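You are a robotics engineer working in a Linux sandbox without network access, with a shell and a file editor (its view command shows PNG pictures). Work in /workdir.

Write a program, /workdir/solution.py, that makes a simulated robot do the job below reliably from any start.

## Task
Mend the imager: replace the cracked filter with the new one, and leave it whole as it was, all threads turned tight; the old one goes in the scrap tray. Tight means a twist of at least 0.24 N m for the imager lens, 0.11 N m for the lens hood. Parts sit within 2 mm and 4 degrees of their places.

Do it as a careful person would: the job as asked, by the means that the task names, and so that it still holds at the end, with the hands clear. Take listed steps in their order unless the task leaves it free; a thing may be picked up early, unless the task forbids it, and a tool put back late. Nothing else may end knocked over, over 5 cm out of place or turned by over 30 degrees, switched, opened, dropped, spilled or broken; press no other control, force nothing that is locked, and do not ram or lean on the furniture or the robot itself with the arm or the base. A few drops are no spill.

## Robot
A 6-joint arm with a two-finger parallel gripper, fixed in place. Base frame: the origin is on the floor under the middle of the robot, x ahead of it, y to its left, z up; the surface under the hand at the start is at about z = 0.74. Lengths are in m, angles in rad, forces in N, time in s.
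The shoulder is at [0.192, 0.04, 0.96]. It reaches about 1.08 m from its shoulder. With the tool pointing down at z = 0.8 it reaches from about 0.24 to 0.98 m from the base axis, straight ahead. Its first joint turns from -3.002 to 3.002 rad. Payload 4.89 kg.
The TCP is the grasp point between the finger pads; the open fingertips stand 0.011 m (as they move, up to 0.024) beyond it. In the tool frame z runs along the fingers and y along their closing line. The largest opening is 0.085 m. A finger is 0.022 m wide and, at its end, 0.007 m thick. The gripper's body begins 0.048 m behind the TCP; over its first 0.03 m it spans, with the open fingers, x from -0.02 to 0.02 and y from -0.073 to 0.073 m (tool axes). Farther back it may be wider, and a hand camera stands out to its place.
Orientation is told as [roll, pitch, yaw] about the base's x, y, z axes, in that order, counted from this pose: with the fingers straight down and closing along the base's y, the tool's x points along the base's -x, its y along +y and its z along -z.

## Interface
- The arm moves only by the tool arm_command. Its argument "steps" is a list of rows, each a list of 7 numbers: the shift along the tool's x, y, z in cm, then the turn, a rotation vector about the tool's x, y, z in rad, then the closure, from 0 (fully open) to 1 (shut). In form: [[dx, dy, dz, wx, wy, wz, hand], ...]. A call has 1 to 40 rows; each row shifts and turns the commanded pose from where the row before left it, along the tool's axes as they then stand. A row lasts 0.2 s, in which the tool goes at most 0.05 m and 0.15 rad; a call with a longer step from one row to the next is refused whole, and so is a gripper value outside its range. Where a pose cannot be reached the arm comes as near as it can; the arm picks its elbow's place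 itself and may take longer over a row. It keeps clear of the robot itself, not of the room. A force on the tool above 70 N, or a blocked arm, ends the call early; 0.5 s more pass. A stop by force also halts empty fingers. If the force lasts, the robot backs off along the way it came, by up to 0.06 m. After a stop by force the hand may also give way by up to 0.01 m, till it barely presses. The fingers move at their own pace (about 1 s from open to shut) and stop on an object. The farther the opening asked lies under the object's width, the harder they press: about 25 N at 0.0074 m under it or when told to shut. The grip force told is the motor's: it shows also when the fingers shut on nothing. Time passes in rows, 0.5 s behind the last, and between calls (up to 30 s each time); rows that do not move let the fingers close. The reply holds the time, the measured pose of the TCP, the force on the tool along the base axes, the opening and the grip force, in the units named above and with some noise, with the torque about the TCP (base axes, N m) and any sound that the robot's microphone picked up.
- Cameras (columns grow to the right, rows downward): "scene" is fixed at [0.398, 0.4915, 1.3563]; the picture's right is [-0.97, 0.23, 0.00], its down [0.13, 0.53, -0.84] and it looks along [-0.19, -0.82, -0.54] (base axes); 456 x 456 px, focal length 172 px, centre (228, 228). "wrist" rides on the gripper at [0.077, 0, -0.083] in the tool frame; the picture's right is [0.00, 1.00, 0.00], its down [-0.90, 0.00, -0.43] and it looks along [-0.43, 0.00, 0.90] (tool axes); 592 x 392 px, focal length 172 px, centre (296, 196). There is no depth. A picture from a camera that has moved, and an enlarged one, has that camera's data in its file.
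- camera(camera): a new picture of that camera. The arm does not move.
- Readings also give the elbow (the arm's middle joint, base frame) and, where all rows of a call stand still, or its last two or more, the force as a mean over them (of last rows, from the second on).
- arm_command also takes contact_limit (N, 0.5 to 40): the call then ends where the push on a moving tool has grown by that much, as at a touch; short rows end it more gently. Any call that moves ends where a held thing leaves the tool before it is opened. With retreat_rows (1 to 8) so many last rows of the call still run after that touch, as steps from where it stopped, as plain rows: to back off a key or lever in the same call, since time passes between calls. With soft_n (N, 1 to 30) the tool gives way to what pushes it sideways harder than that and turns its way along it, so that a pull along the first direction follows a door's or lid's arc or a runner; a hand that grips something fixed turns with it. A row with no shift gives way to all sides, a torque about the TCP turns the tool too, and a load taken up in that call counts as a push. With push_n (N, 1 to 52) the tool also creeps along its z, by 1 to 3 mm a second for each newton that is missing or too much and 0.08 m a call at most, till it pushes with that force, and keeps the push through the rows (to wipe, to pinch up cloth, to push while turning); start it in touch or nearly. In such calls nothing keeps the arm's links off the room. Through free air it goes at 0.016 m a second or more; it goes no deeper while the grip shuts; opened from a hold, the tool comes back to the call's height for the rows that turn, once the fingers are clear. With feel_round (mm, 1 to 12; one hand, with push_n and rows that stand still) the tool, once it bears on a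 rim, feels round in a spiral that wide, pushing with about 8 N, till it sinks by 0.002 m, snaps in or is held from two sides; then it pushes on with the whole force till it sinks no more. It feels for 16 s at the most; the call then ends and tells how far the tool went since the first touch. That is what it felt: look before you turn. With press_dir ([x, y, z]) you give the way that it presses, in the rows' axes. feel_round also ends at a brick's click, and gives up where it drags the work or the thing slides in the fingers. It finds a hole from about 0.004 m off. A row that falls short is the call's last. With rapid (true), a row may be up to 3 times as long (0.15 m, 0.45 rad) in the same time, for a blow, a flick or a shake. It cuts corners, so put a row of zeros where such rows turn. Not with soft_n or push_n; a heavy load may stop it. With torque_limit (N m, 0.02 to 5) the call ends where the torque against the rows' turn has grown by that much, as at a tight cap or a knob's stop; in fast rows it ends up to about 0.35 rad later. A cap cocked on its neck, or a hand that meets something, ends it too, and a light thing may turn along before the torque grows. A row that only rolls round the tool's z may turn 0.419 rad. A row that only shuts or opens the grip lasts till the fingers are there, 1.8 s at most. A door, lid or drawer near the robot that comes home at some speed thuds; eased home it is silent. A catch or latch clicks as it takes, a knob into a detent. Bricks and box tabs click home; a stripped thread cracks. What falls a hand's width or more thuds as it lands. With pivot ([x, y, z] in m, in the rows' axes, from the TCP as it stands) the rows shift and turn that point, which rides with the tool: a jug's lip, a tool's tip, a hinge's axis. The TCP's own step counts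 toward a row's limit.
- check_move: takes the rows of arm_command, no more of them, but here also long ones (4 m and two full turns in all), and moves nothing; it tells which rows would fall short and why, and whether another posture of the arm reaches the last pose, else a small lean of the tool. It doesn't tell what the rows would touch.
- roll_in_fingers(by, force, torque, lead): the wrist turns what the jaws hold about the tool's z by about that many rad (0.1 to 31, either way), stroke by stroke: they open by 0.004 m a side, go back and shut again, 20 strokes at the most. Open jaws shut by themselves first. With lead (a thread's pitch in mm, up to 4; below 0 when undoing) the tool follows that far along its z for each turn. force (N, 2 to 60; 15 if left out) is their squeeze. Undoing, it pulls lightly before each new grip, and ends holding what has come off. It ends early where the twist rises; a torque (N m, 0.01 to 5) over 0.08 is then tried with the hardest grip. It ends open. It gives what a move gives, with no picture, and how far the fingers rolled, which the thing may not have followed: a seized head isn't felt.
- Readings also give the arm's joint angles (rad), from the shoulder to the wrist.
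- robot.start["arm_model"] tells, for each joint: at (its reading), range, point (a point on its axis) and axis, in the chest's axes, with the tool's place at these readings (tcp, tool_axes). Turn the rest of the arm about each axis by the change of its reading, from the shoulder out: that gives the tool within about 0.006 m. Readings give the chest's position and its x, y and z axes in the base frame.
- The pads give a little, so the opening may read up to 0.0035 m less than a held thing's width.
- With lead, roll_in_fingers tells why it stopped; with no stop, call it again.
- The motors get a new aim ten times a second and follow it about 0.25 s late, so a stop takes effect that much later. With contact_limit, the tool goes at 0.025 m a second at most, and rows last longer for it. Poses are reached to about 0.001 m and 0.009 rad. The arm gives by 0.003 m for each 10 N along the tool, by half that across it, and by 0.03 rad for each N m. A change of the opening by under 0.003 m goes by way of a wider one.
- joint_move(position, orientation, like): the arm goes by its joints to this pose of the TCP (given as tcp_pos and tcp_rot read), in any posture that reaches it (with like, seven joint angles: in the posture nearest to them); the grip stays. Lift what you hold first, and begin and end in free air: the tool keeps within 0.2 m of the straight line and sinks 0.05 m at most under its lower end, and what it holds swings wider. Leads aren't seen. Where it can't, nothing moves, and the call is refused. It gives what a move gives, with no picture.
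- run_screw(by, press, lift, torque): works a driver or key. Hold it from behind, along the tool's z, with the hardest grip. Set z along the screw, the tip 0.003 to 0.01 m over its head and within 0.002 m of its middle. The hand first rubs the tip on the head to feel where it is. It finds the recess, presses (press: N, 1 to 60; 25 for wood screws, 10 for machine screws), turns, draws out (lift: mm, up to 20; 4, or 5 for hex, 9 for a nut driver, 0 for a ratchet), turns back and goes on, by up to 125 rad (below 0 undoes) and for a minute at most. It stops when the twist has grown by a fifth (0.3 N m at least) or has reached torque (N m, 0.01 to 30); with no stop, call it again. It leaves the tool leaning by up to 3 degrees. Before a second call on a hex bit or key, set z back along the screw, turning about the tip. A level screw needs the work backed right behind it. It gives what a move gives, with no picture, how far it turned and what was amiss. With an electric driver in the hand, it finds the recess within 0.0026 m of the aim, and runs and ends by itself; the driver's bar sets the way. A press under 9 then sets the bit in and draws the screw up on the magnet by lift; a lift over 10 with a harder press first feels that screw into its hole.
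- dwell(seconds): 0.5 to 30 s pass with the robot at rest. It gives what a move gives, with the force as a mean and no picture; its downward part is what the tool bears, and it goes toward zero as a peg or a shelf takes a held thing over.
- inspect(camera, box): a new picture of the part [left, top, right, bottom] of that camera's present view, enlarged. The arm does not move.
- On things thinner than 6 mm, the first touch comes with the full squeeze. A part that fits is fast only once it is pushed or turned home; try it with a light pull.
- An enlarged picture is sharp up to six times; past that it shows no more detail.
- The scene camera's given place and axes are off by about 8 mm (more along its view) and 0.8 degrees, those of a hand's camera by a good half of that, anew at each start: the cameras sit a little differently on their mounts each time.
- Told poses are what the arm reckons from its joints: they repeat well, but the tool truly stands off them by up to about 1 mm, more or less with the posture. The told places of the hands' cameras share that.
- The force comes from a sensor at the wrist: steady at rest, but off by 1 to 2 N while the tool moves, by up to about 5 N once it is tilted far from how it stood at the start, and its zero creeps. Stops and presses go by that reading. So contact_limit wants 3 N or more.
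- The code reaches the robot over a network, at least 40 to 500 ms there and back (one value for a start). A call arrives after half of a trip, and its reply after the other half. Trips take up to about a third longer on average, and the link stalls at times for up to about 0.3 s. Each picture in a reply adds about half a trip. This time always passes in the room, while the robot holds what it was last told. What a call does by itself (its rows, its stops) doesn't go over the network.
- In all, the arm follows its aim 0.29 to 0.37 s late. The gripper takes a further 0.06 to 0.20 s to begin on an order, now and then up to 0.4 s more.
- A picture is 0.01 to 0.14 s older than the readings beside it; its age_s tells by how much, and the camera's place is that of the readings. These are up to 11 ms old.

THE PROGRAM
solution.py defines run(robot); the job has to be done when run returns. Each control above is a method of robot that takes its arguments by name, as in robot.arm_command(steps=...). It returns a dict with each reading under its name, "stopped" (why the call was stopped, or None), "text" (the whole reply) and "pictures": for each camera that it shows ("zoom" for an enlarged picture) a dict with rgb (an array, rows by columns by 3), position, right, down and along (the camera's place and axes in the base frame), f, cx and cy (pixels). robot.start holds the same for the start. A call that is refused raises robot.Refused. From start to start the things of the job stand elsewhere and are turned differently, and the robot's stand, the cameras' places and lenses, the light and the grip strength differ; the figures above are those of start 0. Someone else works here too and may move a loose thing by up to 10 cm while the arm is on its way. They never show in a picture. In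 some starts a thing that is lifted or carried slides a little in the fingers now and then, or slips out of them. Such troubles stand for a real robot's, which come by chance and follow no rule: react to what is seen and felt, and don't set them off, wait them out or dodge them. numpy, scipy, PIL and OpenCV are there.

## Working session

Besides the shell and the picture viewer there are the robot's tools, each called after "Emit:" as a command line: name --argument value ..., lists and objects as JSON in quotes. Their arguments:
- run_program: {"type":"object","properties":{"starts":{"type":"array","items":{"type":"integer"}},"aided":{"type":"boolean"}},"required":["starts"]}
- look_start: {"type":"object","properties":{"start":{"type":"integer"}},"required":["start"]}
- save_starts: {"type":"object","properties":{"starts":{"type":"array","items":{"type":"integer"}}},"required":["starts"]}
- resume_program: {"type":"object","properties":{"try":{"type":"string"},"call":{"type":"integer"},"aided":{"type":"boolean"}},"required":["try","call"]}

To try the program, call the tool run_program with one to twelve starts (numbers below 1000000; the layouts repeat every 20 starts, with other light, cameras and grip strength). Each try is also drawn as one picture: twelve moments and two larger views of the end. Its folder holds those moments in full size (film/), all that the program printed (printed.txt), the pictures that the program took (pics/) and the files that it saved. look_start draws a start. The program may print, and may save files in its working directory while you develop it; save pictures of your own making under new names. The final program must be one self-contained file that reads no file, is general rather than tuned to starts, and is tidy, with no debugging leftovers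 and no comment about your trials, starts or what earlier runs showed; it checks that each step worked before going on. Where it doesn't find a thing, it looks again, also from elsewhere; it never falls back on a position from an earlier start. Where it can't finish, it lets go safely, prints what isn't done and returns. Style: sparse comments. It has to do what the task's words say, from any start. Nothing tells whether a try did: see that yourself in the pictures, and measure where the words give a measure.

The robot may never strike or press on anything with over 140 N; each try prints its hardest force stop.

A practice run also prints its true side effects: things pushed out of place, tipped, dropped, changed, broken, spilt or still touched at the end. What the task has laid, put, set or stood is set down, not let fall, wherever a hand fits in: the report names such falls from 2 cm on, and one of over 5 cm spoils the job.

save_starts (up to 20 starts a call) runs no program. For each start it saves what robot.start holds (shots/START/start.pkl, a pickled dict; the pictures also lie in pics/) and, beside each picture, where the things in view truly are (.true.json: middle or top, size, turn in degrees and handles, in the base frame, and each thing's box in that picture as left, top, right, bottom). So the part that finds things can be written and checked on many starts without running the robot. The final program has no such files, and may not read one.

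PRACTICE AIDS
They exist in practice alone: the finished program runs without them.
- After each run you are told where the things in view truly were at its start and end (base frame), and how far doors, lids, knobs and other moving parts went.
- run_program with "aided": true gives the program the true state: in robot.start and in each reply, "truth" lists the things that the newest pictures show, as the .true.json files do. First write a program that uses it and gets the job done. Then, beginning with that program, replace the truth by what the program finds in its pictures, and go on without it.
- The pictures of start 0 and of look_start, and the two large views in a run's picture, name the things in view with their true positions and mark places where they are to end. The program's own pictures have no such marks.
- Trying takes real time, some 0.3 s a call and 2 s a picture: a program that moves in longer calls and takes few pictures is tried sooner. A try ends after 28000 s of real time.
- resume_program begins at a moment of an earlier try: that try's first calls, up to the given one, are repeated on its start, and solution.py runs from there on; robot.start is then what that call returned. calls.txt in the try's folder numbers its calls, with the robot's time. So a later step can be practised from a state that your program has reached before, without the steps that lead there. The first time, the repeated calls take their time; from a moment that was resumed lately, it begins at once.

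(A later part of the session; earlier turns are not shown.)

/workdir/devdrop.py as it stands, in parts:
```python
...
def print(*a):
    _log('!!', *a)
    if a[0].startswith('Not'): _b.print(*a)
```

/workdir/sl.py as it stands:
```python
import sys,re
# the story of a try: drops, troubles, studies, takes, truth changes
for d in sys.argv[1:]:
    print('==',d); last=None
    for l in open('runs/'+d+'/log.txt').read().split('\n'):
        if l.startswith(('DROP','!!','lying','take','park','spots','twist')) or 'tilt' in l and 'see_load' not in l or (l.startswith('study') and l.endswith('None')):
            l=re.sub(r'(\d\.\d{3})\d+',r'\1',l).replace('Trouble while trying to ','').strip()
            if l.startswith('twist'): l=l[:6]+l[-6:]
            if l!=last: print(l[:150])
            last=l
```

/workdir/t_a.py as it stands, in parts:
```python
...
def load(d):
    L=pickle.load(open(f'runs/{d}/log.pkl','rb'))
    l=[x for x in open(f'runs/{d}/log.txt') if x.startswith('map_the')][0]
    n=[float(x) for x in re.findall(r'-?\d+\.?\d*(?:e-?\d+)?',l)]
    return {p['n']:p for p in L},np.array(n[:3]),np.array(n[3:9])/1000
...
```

Emit:
run_program --starts '[205,206,207,208,211,212]' --aided true

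```text
start 205: the program ran to its end; ended at 1327 s after 536 calls; force stops 0; side effects: none; picture: runs/022_start205/film.png
truly, at the start (base frame, m): new filter middle [0.343, 0.37, 0.747], turned -79.0 degrees; lamp ring middle [0.494, 0.585, 0.803], turned -90.0 degrees; imager lens middle [0.494, 0.585, 0.832], turned -90.0 degrees; lens hood middle [0.494, 0.585, 0.864], turned -90.0 degrees; scrap tray inside top [0.484, 0.76, 0.744], turned 90.0 degrees
truly, at the end (base frame, m): new filter middle [0.494, 0.585, 0.861], turned -10.0 degrees; lamp ring middle [0.494, 0.585, 0.803], turned -90.0 degrees; imager lens middle [0.494, 0.585, 0.832], turned -90.0 degrees; lens hood middle [0.494, 0.585, 0.864], turned -137.0 degrees; cracked filter middle [0.484, 0.762, 0.751], turned 42.0 degrees; scrap tray inside top [0.484, 0.761, 0.744], turned 91.0 degrees; leaflet middle [0.72, 0.564, 0.873], turned -76.0 degrees; scrap tray middle [0.484, 0.761, 0.753], turned -89.0 degrees
truly, parts that move: brown mailer left inner wall turns from 90 (shut) to 0 (open) degrees: 0 at the start, 0 to 0 on the way, 0 at the end; brown mailer left wall top turns from 90 (shut) to 0 (open) degrees: -0 at the start, -0 to -0 on the way, -0 at the end; brown mailer left back ear turns from 90 (shut) to 0 (open) degrees: 0 at the start, 0 to 0 on the way, 0 at the end; brown mailer left outer wall turns from 90 (shut) to 0 (open) degrees: -0 at the start, -0 to -0 on the way, -0 at the end; brown mailer left lid wing turns from 90 (shut) to 0 (open) degrees: 0 at the start, 0 to 0 on the way, 0 at the end; brown mailer left front ear turns from 90 (shut) to 0 (open) degrees: -0 at the start, -0 to -0 on the way, -0 at the end; brown mailer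 back wall turns from 90 (shut) to 0 (open) degrees: -0 at the start, -0 to -0 on the way, -0 at the end; brown mailer front wall turns from 90 (shut) to 0 (open) degrees: 0 at the start, 0 to 0 on the way, 0 at the end

start 206: the program ran to its end; ended at 1280 s after 623 calls; force stops 0; side effects: scrap tray was pushed out of place; picture: runs/022_start206/film.png
truly, at the start (base frame, m): new filter middle [0.289, 0.654, 0.747], turned -85.0 degrees; lamp ring middle [0.394, 0.585, 0.803], turned -90.0 degrees; imager lens middle [0.394, 0.585, 0.832], turned -90.0 degrees; lens hood middle [0.394, 0.585, 0.864], turned -90.0 degrees; cracked filter middle [0.394, 0.585, 0.861], turned -90.0 degrees; scrap tray inside top [0.384, 0.76, 0.744], turned 90.0 degrees; loan battery middle [0.464, 0.283, 0.753], turned -2.0 degrees; brown mailer left lid wing middle [0.492, 0.122, 0.741], turned to 0.0 degrees (shut 90.0, open 0.0); brown mailer left back ear middle [0.413, 0.13, 0.741], turned to 0.0 degrees (shut 90.0, open 0.0); brown mailer left inner wall middle [0.338, 0.193, 0.741], turned to 0.0 degrees (shut 90.0, open 0.0); brown mailer left wall top middle [0.338, 0.165, 0.741], turned to -0.0 degrees (shut 90.0, open 0.0); brown mailer left outer wall middle [0.338, 0.137, 0.741], turned to -0.0 degrees (shut 90.0, open 0.0); brown mailer lid middle [0.491, 0.015, 0.741], turned to -0.0 degrees (shut 90.0, open 0.0); brown mailer tuck flap middle [0.564, 0.015, 0.741], turned to -0.0 degrees (shut 90.0, open 0.0); brown mailer back wall middle [0.415, 0.015, 0.741], turned to -0.0 degrees (shut 90.0, open 0.0); leaflet middle [0.753, 0.015, 0.873], turned -90.0 degrees
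truly, at the end (base frame, m): new filter middle [0.394, 0.585, 0.861], turned 84.0 degrees; lamp ring middle [0.394, 0.585, 0.803], turned -90.0 degrees; imager lens middle [0.394, 0.585, 0.832], turned -90.0 degrees; lens hood middle [0.394, 0.585, 0.864], turned -174.0 degrees; cracked filter middle [0.382, 0.761, 0.751], turned -167.0 degrees; scrap tray inside top [0.399, 0.738, 0.744], turned 178.0 degrees; scrap tray middle [0.399, 0.738, 0.753], turned -2.0 degrees; leaflet middle [0.698, 0.695, 0.873], turned -77.0 degrees; loan battery middle [0.464, 0.283, 0.753], turned -2.0 degrees
truly, parts that move: brown mailer left lid wing turns from 90 (shut) to 0 (open) degrees: 0 at the start, 0 to 0 on the way, 0 at the end; brown mailer left back ear turns from 90 (shut) to 0 (open) degrees: 0 at the start, 0 to 0 on the way, 0 at the end; brown mailer left inner wall turns from 90 (shut) to 0 (open) degrees: 0 at the start, 0 to 0 on the way, 0 at the end; brown mailer left wall top turns from 90 (shut) to 0 (open) degrees: -0 at the start, -0 to -0 on the way, -0 at the end; brown mailer left outer wall turns from 90 (shut) to 0 (open) degrees: -0 at the start, -0 to -0 on the way, -0 at the end; brown mailer lid turns from 90 (shut) to 0 (open) degrees: -0 at the start, -0 to -0 on the way, -0 at the end; brown mailer tuck flap turns from 90 (shut) to 0 (open) degrees: -0 at the start, -0 to -0 on the way, -0 at the end; brown mailer back wall turns from 90 (shut) to 0 (open) degrees: -0 at the start, -0 to -0 on the way, -0 at the end

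start 207: the program ran to its end; ended at 533 s after 234 calls; force stops 2, the hardest at 91 N; side effects: ir hood on the floor; picture: runs/022_start207/film.png
truly, at the start (base frame, m): new filter middle [0.468, 0.471, 0.747], turned -17.0 degrees; lamp ring middle [0.394, 0.635, 0.803], turned -90.0 degrees; imager lens middle [0.394, 0.635, 0.832], turned -90.0 degrees; lens hood middle [0.394, 0.635, 0.864], turned -90.0 degrees; cracked filter middle [0.394, 0.635, 0.861], turned -90.0 degrees; scrap tray inside top [0.384, 0.81, 0.744], turned 90.0 degrees; brown mailer left inner wall middle [0.338, 0.243, 0.741], turned to 0.0 degrees (shut 90.0, open 0.0); brown mailer left wall top middle [0.338, 0.215, 0.741], turned to -0.0 degrees (shut 90.0, open 0.0); loan battery middle [0.464, 0.333, 0.753], turned -2.0 degrees; brown mailer left front ear middle [0.263, 0.18, 0.741], turned to -0.0 degrees (shut 90.0, open 0.0); brown mailer left outer wall middle [0.338, 0.187, 0.741], turned to -0.0 degrees (shut 90.0, open 0.0); brown mailer left back ear middle [0.413, 0.18, 0.741], turned to 0.0 degrees (shut 90.0, open 0.0)
truly, at the end (base frame, m): new filter middle [0.468, 0.471, 0.747], turned -17.0 degrees; lamp ring middle [0.394, 0.635, 0.803], turned -90.0 degrees; imager lens middle [0.394, 0.635, 0.832], turned -90.0 degrees; lens hood middle [-0.486, 0.812, 0.018], turned -32.0 degrees; cracked filter middle [0.394, 0.635, 0.861], turned -90.0 degrees; scrap tray inside top [0.384, 0.81, 0.744], turned 90.0 degrees; scrap tray middle [0.384, 0.81, 0.753], turned -90.0 degrees; leaflet middle [0.706, 0.701, 0.873], turned -90.0 degrees
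truly, parts that move: brown mailer left inner wall turns from 90 (shut) to 0 (open) degrees: 0 at the start, 0 to 0 on the way, 0 at the end; brown mailer left wall top turns from 90 (shut) to 0 (open) degrees: -0 at the start, -0 to -0 on the way, -0 at the end; brown mailer left front ear turns from 90 (shut) to 0 (open) degrees: -0 at the start, -0 to -0 on the way, -0 at the end; brown mailer left outer wall turns from 90 (shut) to 0 (open) degrees: -0 at the start, -0 to -0 on the way, -0 at the end; brown mailer left back ear turns from 90 (shut) to 0 (open) degrees: 0 at the start, 0 to 0 on the way, 0 at the end; brown mailer front wall turns from 90 (shut) to 0 (open) degrees: 0 at the start, 0 to 0 on the way, 0 at the end; brown mailer left lid wing turns from 90 (shut) to 0 (open) degrees: 0 at the start, 0 to 0 on the way, 0 at the end; brown mailer back wall turns from 90 (shut) to 0 (open) degrees: -0 at the start, -0 to -0 on the way, -0 at the end
Not done: take the hood off; scrap the old filter; seat the new filter; screw the hood on

start 208: the program ran to its end; ended at 912 s after 442 calls; force stops 0; side effects: none; picture: runs/022_start208/film.png
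truly, at the start (base frame, m): new filter middle [0.338, 0.392, 0.747], turned -92.0 degrees; lamp ring middle [0.444, 0.585, 0.803], turned -90.0 degrees; imager lens middle [0.444, 0.585, 0.832], turned -90.0 degrees; lens hood middle [0.444, 0.585, 0.864], turned -90.0 degrees; cracked filter middle [0.444, 0.585, 0.861], turned -90.0 degrees; scrap tray inside top [0.434, 0.76, 0.744], turned 90.0 degrees; loan battery middle [0.514, 0.283, 0.753], turned -2.0 degrees; brown mailer left inner wall middle [0.388, 0.193, 0.741], turned to 0.0 degrees (shut 90.0, open 0.0); brown mailer left wall top middle [0.388, 0.165, 0.741], turned to -0.0 degrees (shut 90.0, open 0.0); brown mailer left outer wall middle [0.388, 0.137, 0.741], turned to -0.0 degrees (shut 90.0, open 0.0); brown mailer left front ear middle [0.313, 0.13, 0.741], turned to -0.0 degrees (shut 90.0, open 0.0); brown mailer left back ear middle [0.463, 0.13, 0.741], turned to 0.0 degrees (shut 90.0, open 0.0); brown mailer left lid wing middle [0.542, 0.122, 0.741], turned to 0.0 degrees (shut 90.0, open 0.0)
truly, at the end (base frame, m): new filter middle [0.444, 0.585, 0.861], turned -107.0 degrees; lamp ring middle [0.444, 0.585, 0.803], turned -90.0 degrees; imager lens middle [0.444, 0.585, 0.832], turned -90.0 degrees; lens hood middle [0.444, 0.585, 0.864], turned -18.0 degrees; cracked filter middle [0.435, 0.761, 0.751], turned -53.0 degrees; scrap tray inside top [0.434, 0.76, 0.744], turned 90.0 degrees; scrap tray middle [0.434, 0.76, 0.753], turned -90.0 degrees; leaflet middle [0.76, 0.632, 0.873], turned -79.0 degrees
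truly, parts that move: brown mailer left inner wall turns from 90 (shut) to 0 (open) degrees: 0 at the start, 0 to 0 on the way, 0 at the end; brown mailer left wall top turns from 90 (shut) to 0 (open) degrees: -0 at the start, -0 to -0 on the way, -0 at the end; brown mailer left outer wall turns from 90 (shut) to 0 (open) degrees: -0 at the start, -0 to -0 on the way, -0 at the end; brown mailer left front ear turns from 90 (shut) to 0 (open) degrees: -0 at the start, -0 to -0 on the way, -0 at the end; brown mailer left back ear turns from 90 (shut) to 0 (open) degrees: 0 at the start, 0 to 0 on the way, 0 at the end; brown mailer left lid wing turns from 90 (shut) to 0 (open) degrees: 0 at the start, 0 to 0 on the way, 0 at the end; brown mailer tuck flap turns from 90 (shut) to 0 (open) degrees: -0 at the start, -0 to -0 on the way, -0 at the end; brown mailer lid turns from 90 (shut) to 0 (open) degrees: -0 at the start, -0 to -0 on the way, -0 at the end

start 211: the program ran to its end; ended at 602 s after 321 calls; force stops 2, the hardest at 106 N; side effects: ir hood on the floor; picture: runs/022_start211/film.png
truly, at the start (base frame, m): new filter middle [0.507, 0.564, 0.747], turned 108.0 degrees; lens hood middle [0.394, 0.735, 0.864], turned -90.0 degrees; scrap tray inside top [0.271, 0.614, 0.744], turned 39.0 degrees
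truly, at the end (base frame, m): new filter middle [0.507, 0.564, 0.747], turned 108.0 degrees; lamp ring middle [0.394, 0.735, 0.803], turned -90.0 degrees; imager lens middle [0.394, 0.735, 0.832], turned -90.0 degrees; lens hood middle [0.054, 0.845, 0.018], turned 131.0 degrees; cracked filter middle [0.394, 0.735, 0.861], turned -90.0 degrees; scrap tray inside top [0.271, 0.614, 0.744], turned 39.0 degrees; scrap tray middle [0.271, 0.614, 0.753], turned -141.0 degrees
truly, parts that move: brown mailer left inner wall turns from 90 (shut) to 0 (open) degrees: 0 at the start, 0 to 0 on the way, 0 at the end; brown mailer left wall top turns from 90 (shut) to 0 (open) degrees: -0 at the start, -0 to -0 on the way, -0 at the end; brown mailer left outer wall turns from 90 (shut) to 0 (open) degrees: -0 at the start, -0 to -0 on the way, -0 at the end; brown mailer left front ear turns from 90 (shut) to 0 (open) degrees: -0 at the start, -0 to -0 on the way, -0 at the end; brown mailer left back ear turns from 90 (shut) to 0 (open) degrees: 0 at the start, 0 to 0 on the way, 0 at the end; brown mailer left lid wing turns from 90 (shut) to 0 (open) degrees: 0 at the start, 0 to 0 on the way, 0 at the end; brown mailer tuck flap turns from 90 (shut) to 0 (open) degrees: -0 at the start, -0 to -0 on the way, -0 at the end; brown mailer lid turns from 90 (shut) to 0 (open) degrees: -0 at the start, -0 to -0 on the way, -0 at the end
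LOST

start 212: the program ran to its end; ended at 547 s after 259 calls; force stops 0; side effects: ir cracked on the floor; scrap tray was pushed out of place; ir cracked was dropped, not set down; picture: runs/022_start212/film.png
truly, at the start (base frame, m): new filter middle [0.503, 0.517, 0.747], turned 150.0 degrees; lamp ring middle [0.494, 0.635, 0.803], turned -90.0 degrees; imager lens middle [0.494, 0.635, 0.832], turned -90.0 degrees; lens hood middle [0.494, 0.635, 0.864], turned -90.0 degrees; cracked filter middle [0.494, 0.635, 0.861], turned -90.0 degrees; scrap tray inside top [0.398, 0.621, 0.744], turned 94.0 degrees; brown mailer left back ear middle [0.513, 0.18, 0.741], turned to 0.0 degrees (shut 90.0, open 0.0); brown mailer left lid wing middle [0.592, 0.172, 0.741], turned to 0.0 degrees (shut 90.0, open 0.0); brown mailer left outer wall middle [0.438, 0.187, 0.741], turned to -0.0 degrees (shut 90.0, open 0.0); brown mailer left wall top middle [0.438, 0.215, 0.741], turned to -0.0 degrees (shut 90.0, open 0.0); brown mailer back wall middle [0.515, 0.065, 0.741], turned to -0.0 degrees (shut 90.0, open 0.0); brown mailer left inner wall middle [0.438, 0.243, 0.741], turned to 0.0 degrees (shut 90.0, open 0.0); brown mailer lid middle [0.591, 0.065, 0.741], turned to -0.0 degrees (shut 90.0, open 0.0); loan battery middle [0.564, 0.333, 0.753], turned -2.0 degrees; brown mailer middle [0.438, 0.065, 0.741], turned -90.0 degrees; brown mailer left front ear middle [0.363, 0.18, 0.741], turned to -0.0 degrees (shut 90.0, open 0.0)
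truly, at the end (base frame, m): new filter middle [0.505, 0.516, 0.747], turned 149.0 degrees; lamp ring middle [0.494, 0.635, 0.803], turned -90.0 degrees; imager lens middle [0.494, 0.635, 0.832], turned -90.0 degrees; lens hood middle [0.398, 0.803, 0.758], turned -49.0 degrees; cracked filter middle [-0.092, 0.217, 0.007], turned -18.0 degrees; scrap tray inside top [0.409, 0.481, 0.744], turned 140.0 degrees; scrap tray middle [0.409, 0.481, 0.753], turned -40.0 degrees
truly, parts that move: brown mailer left back ear turns from 90 (shut) to 0 (open) degrees: 0 at the start, 0 to 0 on the way, 0 at the end; brown mailer left lid wing turns from 90 (shut) to 0 (open) degrees: 0 at the start, 0 to 0 on the way, 0 at the end; brown mailer left outer wall turns from 90 (shut) to 0 (open) degrees: -0 at the start, -0 to -0 on the way, -0 at the end; brown mailer left wall top turns from 90 (shut) to 0 (open) degrees: -0 at the start, -0 to -0 on the way, -0 at the end; brown mailer back wall turns from 90 (shut) to 0 (open) degrees: -0 at the start, -0 to -0 on the way, -0 at the end; brown mailer left inner wall turns from 90 (shut) to 0 (open) degrees: 0 at the start, 0 to 0 on the way, 0 at the end; brown mailer lid turns from 90 (shut) to 0 (open) degrees: -0 at the start, -0 to -0 on the way, -0 at the end; brown mailer left front ear turns from 90 (shut) to 0 (open) degrees: -0 at the start, -0 to -0 on the way, -0 at the end
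LOST
```

```bash
cd /workdir; python3 sl.py 022_start207 022_start211 022_start212 | cut -c1-140 | grep -v "^spots" | head -70; grep -h -B3 -A1 "above 70\|force above\|70 N" runs/022_start207/log.txt runs/022_start211/log.txt | cut -c1-200 | head -30
```

```text
== 022_start207
[3] scene t=2.4 new filter [0.468, 0.471, 0.747] tilt 0; imager lens [0.394, 0.635, 0.832] tilt 0; lens hood [0.394, 0.635, 0.864] tilt 0; c
[12] wrist t=15.0 scrap tray [0.384, 0.81, 0.753] tilt 0;
take hood [-0.012 0.002 -0.999] [ 3.564 -0.012 0.002 ] 0.049 grip 35.6
DROP hood 0.054 0.08
!! take the hood off: the hood is not in the fingers
[74] wrist t=223.8 lens hood [-0.486, 0.812, 0.018] tilt 0;
lying H [0.187 0.325 0.775] [0.173 0.324 0.745] [ 0.979 0.150 -0.130] 97 0.21
study hood [0.187 0.325 0.775] None
lying H [0.178 0.286 0.775] [0.170 0.272 0.745] [-0.042 0.984 -0.170] 100 0.31
study hood [0.178 0.286 0.775] None
lying H [0.394 0.634 0.881] [0.380 0.641 0.856] [-0.980 -0.193 0.032 ] 88 0.25
study hood [0.394 0.634 0.881] None
lying H [0.184 0.736 0.775] [0.155 0.728 0.750] [-0.021 0.924 0.379] 68 0.12
study hood [0.184 0.736 0.775] None
!! take the hood off: stopped in row 27: the force on the tool passed its limit at 78 N (the readings are from after the stop); the commande
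!! take the hood off: the arm fell short of its aim
lying H [0.187 0.334 0.775] [0.172 0.326 0.749] [0.982 0.173 0.070] 86 0.2
study hood [0.187 0.334 0.775] None
lying H [0.190 0.376 0.775] [0.205 0.360 0.795] [-0.045 -0.989 0.134] 82 0.14
study hood [0.190 0.376 0.775] None
lying H [0.184 0.292 0.775] [0.170 0.269 0.745] [-0.021 -0.998 0.049] 87 0.3
study hood [0.184 0.292 0.775] None
lying H [0.394 0.634 0.881] [0.401 0.627 0.886] [-0.077 0.996 0.028] 88 0.28
study hood [0.394 0.634 0.881] None
!! take the hood off: stopped in row 14: the force on the tool passed its limit at 91 N (the readings are from after the stop); the commande
!! take the hood off: the arm fell short of its aim
!! Not done: take the hood off; scrap the old filter; seat the new filter; screw the hood on
== 022_start211
[3] scene t=2.5 new filter [0.507, 0.564, 0.747] tilt 0; lens hood [0.394, 0.735, 0.864] tilt 0;
[5] wrist t=4.4 imager lens [0.394, 0.735, 0.832] tilt 0;
[7] wrist t=7.1 cracked filter [0.394, 0.735, 0.861] tilt 0;
[12] wrist t=12.9 scrap tray [0.271, 0.614, 0.753] tilt 0;
take hood [-0.003 0.012 -0.999] [3.563 0. 0.006 ] 0.049 grip 20.7
DROP hood 0.017 -0.01
!! take the hood off: the hood is not in the fingers
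[80] wrist t=198.2 lens hood [0.054, 0.845, 0.018] tilt 0;
lying H [0.445 0.752 0.775] [0.424 0.737 0.786] [-0.988 0.151 -0.010] 91 0.34
study hood [0.445 0.752 0.775] None
lying H [0.322 0.659 0.775] [0.324 0.676 0.765] [-0.607 0.792 0.060] 87 0.2
study hood [0.322 0.659 0.775] None
lying H [0.673 0.395 0.775] [0.687 0.402 0.776] [ 0.953 0.266 -0.144] 98 0.26
study hood [0.673 0.395 0.775] None
lying H [0.202 0.242 0.775] [0.176 0.223 0.745] [-0.951 -0.118 0.283] 74 0.25
study hood [0.202 0.242 0.775] None
lying H [0.394 0.734 0.881] [0.400 0.719 0.855] [0.119 0.990 0.070] 86 0.3
study hood [0.394 0.734 0.881] None
!! take the hood off: stopped in row 1: the force on the tool passed its limit at 106 N (the readings are from after the stop); the commande
lying H [0.445 0.752 0.775] [0.423 0.737 0.787] [-0.976 0.172 0.130] 83 0.36
study hood [0.445 0.752 0.775] None
lying H [0.202 0.239 0.775] [0.179 0.220 0.747] [-0.971 0. 0.238] 76 0.25
study hood [0.202 0.239 0.775] None
lying H [0.394 0.734 0.881] [0.415 0.719 0.886 ] [-0.466 -0.832 0.298] 73 0.29
study hood [0.394 0.734 0.881] None
lying H [0.856 0.413 0.775] [0.857 0.391 0.745] [ 0. 0.998 -0.049] 93 0.3
study hood [0.856 0.413 0.775] None
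lying H [0.148 0.296 0.775] [0.171 0.294 0.745] [-0. -0.999 0.040] 88 0.29
study hood [0.148 0.296 0.775] None
lying H [0.187 0.338 0.775] [0.171 0.323 0.745] [ 0. 0.996 -0.079] 95 0.23
study hood [0.187 0.338 0.775] None
lying H [0.814 0.416 0.775] [0.812 0.394 0.754] [-0. -0.977 0.209] 78 0.28
study hood [0.814 0.416 0.775] None
lying H [0.448 0.743 0.775] [0.425 0.737 0.787] [-0.898 -0.078 0.431] 64 0.39
study hood [0.448 0.743 0.775] None
lying H [-0.115 0.734 0.775] [-0.119 0.734 0.746] [ 0.012 -0.993 0.113 ] 84 0.1
study hood [-0.115 0.734 0.775] None
lying H [-0.157 0.734 0.775] [-0.147 0.730 0.762] [-0.021 0.994 -0.107] 96 0.09
study hood [-0.157 0.734 0.775] None
lying H [-0.184 0.482 0.775] [-0.160 0.508 0.797] [-0.779 -0.563 0.273] 74 0.08
study hood [-0.184 0.482 0.775] None
```

```bash
cd /workdir && python3 sl.py 022_start206 | cut -c1-130 | grep -v "^spots" | head -90
```

```text
== 022_start206
[3] scene t=2.2 new filter [0.289, 0.654, 0.747] tilt 0; imager lens [0.394, 0.585, 0.832] tilt 0; lens hood [0.394, 0.585, 0.864]
[12] wrist t=13.9 scrap tray [0.384, 0.76, 0.753] tilt 0;
take hood [-0.001 -0.005 -1. ] [ 3.530 -0.001 -0.005 ] 0.049 grip 22.8
DROP hood 0.025 0.01
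!! take the hood off: the hood is not in the fingers
[73] wrist t=206.3 lens hood [0.755, 0.332, 0.764] tilt 90;
lying H [0.181 0.296 0.775] [0.170 0.266 0.745] [-0.042 0.978 -0.200] 102 0.31
study hood [0.181 0.296 0.775] None
lying H [0.190 0.335 0.775] [0.168 0.356 0.745] [-0. -0.958 0.286] 73 0.14
study hood [0.190 0.335 0.775] None
lying H [0.172 0.257 0.775] [0.170 0.235 0.746] [ 0.042 -0.980 0.191] 79 0.35
study hood [0.172 0.257 0.775] None
lying H [0.394 0.584 0.881] [0.390 0.570 0.856] [0.803 0.390 0.449] 63 0.26
study hood [0.394 0.584 0.881] None
lying H [0.748 0.338 0.775] [0.755 0.332 0.764] [ 0.999 -0.004 -0.009] 91 0.68
!! take the hood off: stopped in row 5: the arm was blocked (hand on something outside); the commanded pose is now the measured on
lying H [0.760 0.338 0.775] [0.755 0.332 0.764] [-0.999 0.004 -0.009] 91 0.67
take hood [-0.989 0.037 -0.139] [-0.042 0.131 0. ] 0.05 grip 22.5
park [-0.016 0.14 -0.001]
[195] zoom t=432.5 lens hood [0.466, 0.437, 0.765] tilt 90;
lying H [0.469 0.446 0.775] [0.465 0.437 0.764] [-0.999 0.016 -0.000] 90 0.78
take hood [-0.601 0.004 -0.799 ] [-0.021 0.923 0. ] 0.049 grip 22.5
park [ 0.035 -0.647 0.005]
[225] zoom t=490.7 lens hood [0.411, 0.429, 0.758] tilt 0;
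take hood [ 0.002 0. -1. ] [0.04 0.002 0. ] 0.049 grip 22.8
[230] zoom t=499.0 lens hood [0.302, 0.436, 0.791] tilt 0;
[232] zoom t=501.2 lens hood [0.302, 0.437, 0.773] tilt 0;
[235] zoom t=504.6 lens hood [0.302, 0.437, 0.758] tilt 0;
take old filter [ 0. 0.002 -1. ] [0.096 0. 0.002] 0.039 grip 22.8
DROP old filter 0.017 -0.09
!! scrap the old filter: the old filter is not in the fingers
[259] wrist t=541.2 cracked filter [0.576, 0.612, 0.747] tilt 0;
lying F [0.574 0.611 0.753] [0.576 0.612 0.747] [ 0.097 -0.013 0.995] 6 0.93
take old filter [ 0.003 -0.035 -0.999] [ 0.252 0.096 -0.005] 0.04 grip 22.5
DROP old filter 0.015 -0.02
!! scrap the old filter: the old filter is not in the fingers
[297] wrist t=608.9 cracked filter [0.397, 0.777, 0.751] tilt 180; scrap tray [0.381, 0.761, 0.753] tilt 0;
lying F [0.400 0.779 0.753] [0.397 0.776 0.751] [0.025 0.062 0.997] 4 0.89
take old filter [-0.001 0.038 -0.999] [-1.394 -0.058 0.002] 0.041 grip 22.5
[328] zoom t=665.9 cracked filter [0.384, 0.759, 0.783] tilt 177; scrap tray [0.401, 0.736, 0.784] tilt 3;
[330] zoom t=667.9 cracked filter [0.382, 0.762, 0.767] tilt 178; scrap tray [0.399, 0.738, 0.768] tilt 2;
[333] zoom t=671.4 cracked filter [0.382, 0.761, 0.751] tilt 180; scrap tray [0.399, 0.738, 0.753] tilt 0;
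[344] zoom t=690.6 new filter [0.281, 0.716, 0.747] tilt 0;
lying F [0.280 0.716 0.753] [0.281 0.716 0.747] [-0.004 0.092 0.995] 5 0.93
take new filter [ 0.005 0.089 -0.996 ] [-0.108 -0.009 -0.002] 0.038 grip 22.2
DROP new filter 0.076 0.87
!! seat the new filter: the new filter is not in the fingers
[375] wrist t=747.5 new filter [0.317, 0.674, 0.747] tilt 180;
lying F [0.316 0.674 0.753] [0.316 0.674 0.747] [-0.019 0.038 0.999] 2 0.93
take new filter [-0.802 0.044 0.594] [ 3.581 0.935 -0.001 ] 0.04 grip 22.6
park [ 2.035 -0.635 -0.003]
[411] zoom t=813.6 new filter [0.535, 0.565, 0.759] tilt 90;
lying F [0.535 0.563 0.753] [0.535 0.564 0.759] [ 0.443 -0.896 0.006] 90 0.89
take new filter [-0.603 -0.014 -0.797] [2.044 0.93 0. ] 0.038 grip 22.6
park [ 2.014 -0.646 -0.002]
[441] zoom t=872.2 new filter [0.554, 0.434, 0.747] tilt 0;
take new filter [ 0.007 0. -1. ] [2.014 0.007 0. ] 0.038 grip 22.9
DROP new filter 0.013 0.02
!! seat the new filter: the new filter is not in the fingers
[455] wrist t=899.3 new filter [0.599, 0.477, 0.747] tilt 180;
lying F [0.598 0.476 0.753] [0.598 0.477 0.747] [-0.085 0.028 0.996 ] 5 0.93
take new filter [-0.798 0.085 0.595] [-1.864 0.926 0.007] 0.038 grip 22.4
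park [ 1.497 -0.64 -0.002]
[490] zoom t=967.0 new filter [0.529, 0.614, 0.76] tilt 90;
lying F [0.526 0.611 0.753] [0.528 0.613 0.759] [-0.062 -0.998 -0.009] 91 0.87
take new filter [ 0.861 -0.022 -0.507] [-1.654 -0.523 -0.005] 0.038 grip 23.1
park [1.761 0.908 0.002]
[522] zoom t=1030.6 new filter [0.271, 0.585, 0.747] tilt 0;
take new filter [-0.002 0.002 -1. ] [ 0.106 -0.002 0.002] 0.039 grip 22.6
[528] zoom t=1040.7 new filter [0.394, 0.585, 0.899] tilt 0;
[530] zoom t=1042.7 new filter [0.394, 0.585, 0.882] tilt 0;
[533] zoom t=1046.6 new filter [0.394, 0.585, 0.861] tilt 0;
take hood [-0.003 0. -1. ] [ 0.042 -0.003 0. ] 0.049 grip 22.7
DROP hood 0.033 -0.04
!! screw the hood on: the hood is not in the fingers
[556] wrist t=1084.0 lens hood [0.298, 0.434, 0.758] tilt 0;
lying H [0.301 0.440 0.775] [0.298 0.434 0.757] [-0. 0. 1.] 0 0.77
take hood [-0.002 -0.003 -1. ] [-1.604 -0.002 -0.004] 0.05 grip 23.0
[581] zoom t=1128.4 lens hood [0.395, 0.585, 0.917] tilt 0;
[583] zoom t=1130.7 lens hood [0.394, 0.585, 0.9] tilt 0;
[586] zoom t=1136.1 lens hood [0.394, 0.585, 0.866] tilt 0;
twist 6 0.33
```

```bash
cd /workdir && grep -h -B4 "passed its limit\|was blocked" runs/022_start207/log.txt runs/022_start211/log.txt runs/022_start206/log.txt | grep -v '^!!' | cut -c1-220; python3 sl.py 022_start212 | cut -c1-150 | head -40
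```

```text
 [141] zoom t=349.3
 [143] zoom t=353.1
lying H [0.1844 0.7369 0.7754] [0.1554 0.7287 0.7508] [-0.0212 0.9249 0.3797] 68 0.12
study hood [0.1844 0.7369 0.7754] None
 [146] t=365.6 arm_command stopped: stopped in row 27: the force on the tool passed its limit at 78 N (the F=[-9.1, 0.1, 6.0] p=[0.8384, 0.2019, 1.0851] w=0.0815
--
 [221] wrist t=504.2
 [223] wrist t=508.2
 [225] wrist t=512.1
spots [[0.88, 0.173, 0.775], [-0.17, 0.638, 0.775]]
 [227] t=518.1 arm_command stopped: stopped in row 14: the force on the tool passed its limit at 91 N (the F=[-3.0, -1.9, -0.1] p=[0.8379, 0.213, 1.0826] w=0.0851
--
 [148] wrist t=312.1
 [150] wrist t=315.6
 [152] wrist t=318.9
spots [[0.859, 0.395, 0.776], [0.82, 0.404, 0.776], [0.877, 0.431, 0.776]]
 [155] t=325.3 arm_command stopped: stopped in row 1: the force on the tool passed its limit at 106 N (the F=[-1.8, 1.9, 17.4] p=[0.8161, 0.3442, 1.1117] w=0.0853
 [156] t=326.0 arm_command stopped: stopped in row 1: the force on the tool passed its limit at 88 N (the F=[-2.4, -0.6, -2.6] p=[0.8169, 0.3424, 1.0916] w=0.0848
--
 [144] zoom t=320.9
lying H [0.7481 0.3387 0.7753] [0.7556 0.3322 0.7646] [ 0.9999 -0.0046 -0.0093] 91 0.68
study hood [0.7481 0.3387 0.7753] Pose(top=[0.7735, 0.3321, 0.7644]), axis=[ 0.9999, -0.0046, -0.0093]), share=0.6770))
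best_angles [0.7735 0.3321 0.7644] [-0.0355 -1.04 ]
 [148] t=337.8 arm_command stopped: stopped in row 5: the arm was blocked (hand on something outside); the F=[0.1, 0.5, 0.3] p=[0.7157, 0.3189, 0.9499] w=0.0698
== 022_start212
[3] scene t=2.0 new filter [0.503, 0.517, 0.747] tilt 0; imager lens [0.494, 0.635, 0.832] tilt 0; lens hood [0.494, 0.635, 0.864] tilt 0; cracked fil
[12] wrist t=15.1 scrap tray [0.398, 0.621, 0.753] tilt 0;
spots [[0.504, 0.517, 0.753]]
take hood [ 0.007 -0.007 -1. ] [3.433 0.005 0.004 ] 0.049 grip 43.4
DROP hood 0.083 0.69
!! take the hood off: the hood is not in the fingers
[74] wrist t=208.6 new filter [0.504, 0.517, 0.747] tilt 0; lens hood [0.476, 0.535, 0.765] tilt 20;
spots [[0.48, 0.541, 0.775], [0.276, 0.391, 0.775], [0.258, 0.355, 0.775], [0.51, 0.568, 0.775]]
lying H [0.480 0.540 0.775] [0.478 0.532 0.764] [-0.297 0.171 0.939] 20 0.55
take hood [ 0.128 -0.091 -0.987] [-0.78 -0.21 -0.002] 0.049 grip 44.3
[111] zoom t=276.2 new filter [0.505, 0.516, 0.747] tilt 0; lens hood [0.397, 0.804, 0.795] tilt 2;
[113] zoom t=278.8 lens hood [0.398, 0.803, 0.774] tilt 0;
[116] zoom t=282.6 lens hood [0.397, 0.804, 0.76] tilt 5;
[122] wrist t=291.0 lens hood [0.398, 0.803, 0.758] tilt 0;
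take old filter [ 0.004 0.007 -1. ] [-0.714 0.002 -0.002] 0.039 grip 44.7
DROP old filter 0.081 0.85
!! scrap the old filter: the old filter is not in the fingers
[141] wrist t=327.4 cracked filter [0.418, 0.595, 0.751] tilt 0; scrap tray [0.398, 0.62, 0.753] tilt 0;
spots [[0.42, 0.592, 0.753], [0.507, 0.517, 0.753]]
lying F [0.420 0.591 0.753] [0.419 0.593 0.751] [ 0.034 -0.041 0.998] 3 0.81
!! scrap the old filter: the fingers met something on their way down to the old filter
take old filter [ 0.706 0.002 -0.707] [3.529 0.78 0.002 ] 0.041 grip 44.2
[183] wrist t=411.1 cracked filter [0.484, 0.637, 1.06] tilt 45; scrap tray [0.468, 0.669, 1.076] tilt 45;
[185] wrist t=414.6 cracked filter [0.496, 0.644, 1.06] tilt 45; scrap tray [0.529, 0.661, 1.076] tilt 45;
[187] wrist t=418.3 cracked filter [0.504, 0.633, 1.06] tilt 45; scrap tray [0.52, 0.599, 1.076] tilt 45;
[189] wrist t=421.8 cracked filter [0.493, 0.624, 1.059] tilt 45; scrap tray [0.46, 0.608, 1.074] tilt 44;
park [-1.447 0.78 0.001]
[199] zoom t=441.2 cracked filter [0.382, 0.519, 0.751] tilt 0; scrap tray [0.352, 0.493, 0.753] tilt 0;
take old filter [-0.004 0.002 -1. ] [-1.452 -0.004 0.003] 0.041 grip 45.0
DROP old filter 0.038 -0.02
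!! scrap the old filter: the old filter is not in the fingers
[215] wrist t=472.6 cracked filter [-0.092, 0.217, 0.007] tilt 0; scrap tray [0.409, 0.481, 0.753] tilt 0;
spots [[0.507, 0.517, 0.753]]
lying F [0.495 0.633 0.867] [0.522 0.629 0.882] [-0.081 -0.779 0.620] 52 0.18
study old filter [0.495 0.633 0.867] None
spots [[0.507, 0.517, 0.753]]
spots [[0.507, 0.514, 0.753]]
spots [[0.507, 0.517, 0.753]]
```

```bash
cd /workdir && ls runs/022_start207/film runs/022_start211/film | tr '\n' ' '; python3 - <<'E'
import pickle,cv2,numpy as np,glob
L=pickle.load(open('runs/022_start206/log.pkl','rb'))
ims=[]
for p in L:
    if p['n'] in (3,138,140,142,144,5):
        im=cv2.resize(np.asarray(p['rgb']),(444,294 if p['kind']!='scene' else 294)); cv2.putText(im,str(p['n']),(5,20),0,0.6,(0,255,0),2); ims.append(im[...,::-1])
f=sorted(glob.glob('runs/022_start207/film/*'))
for k in (7,8,11): ims.append(cv2.resize(cv2.imread(f[k]),(444,294)))
while len(ims)%3: ims.append(ims[0]*0)
cv2.imwrite('v/a.png',np.vstack([np.hstack(ims[i:i+3]) for i in range(0,len(ims),3)]))
print(cv2.imread(f[0]).shape)
E
```

```text
runs/022_start207/film: 00_0s.png 01_14s.png 02_32s.png 03_60s.png 04_77s.png 05_193s.png 06_228s.png 07_269s.png 08_320s.png 09_399s.png 10_472s.png 11_533s.png  runs/022_start211/film: 00_0s.png 01_21s.png 02_41s.png 03_64s.png 04_82s.png 05_195s.png 06_232s.png 07_293s.png 08_343s.png 09_427s.png 10_500s.png 11_602s.png (400, 640, 3)
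```

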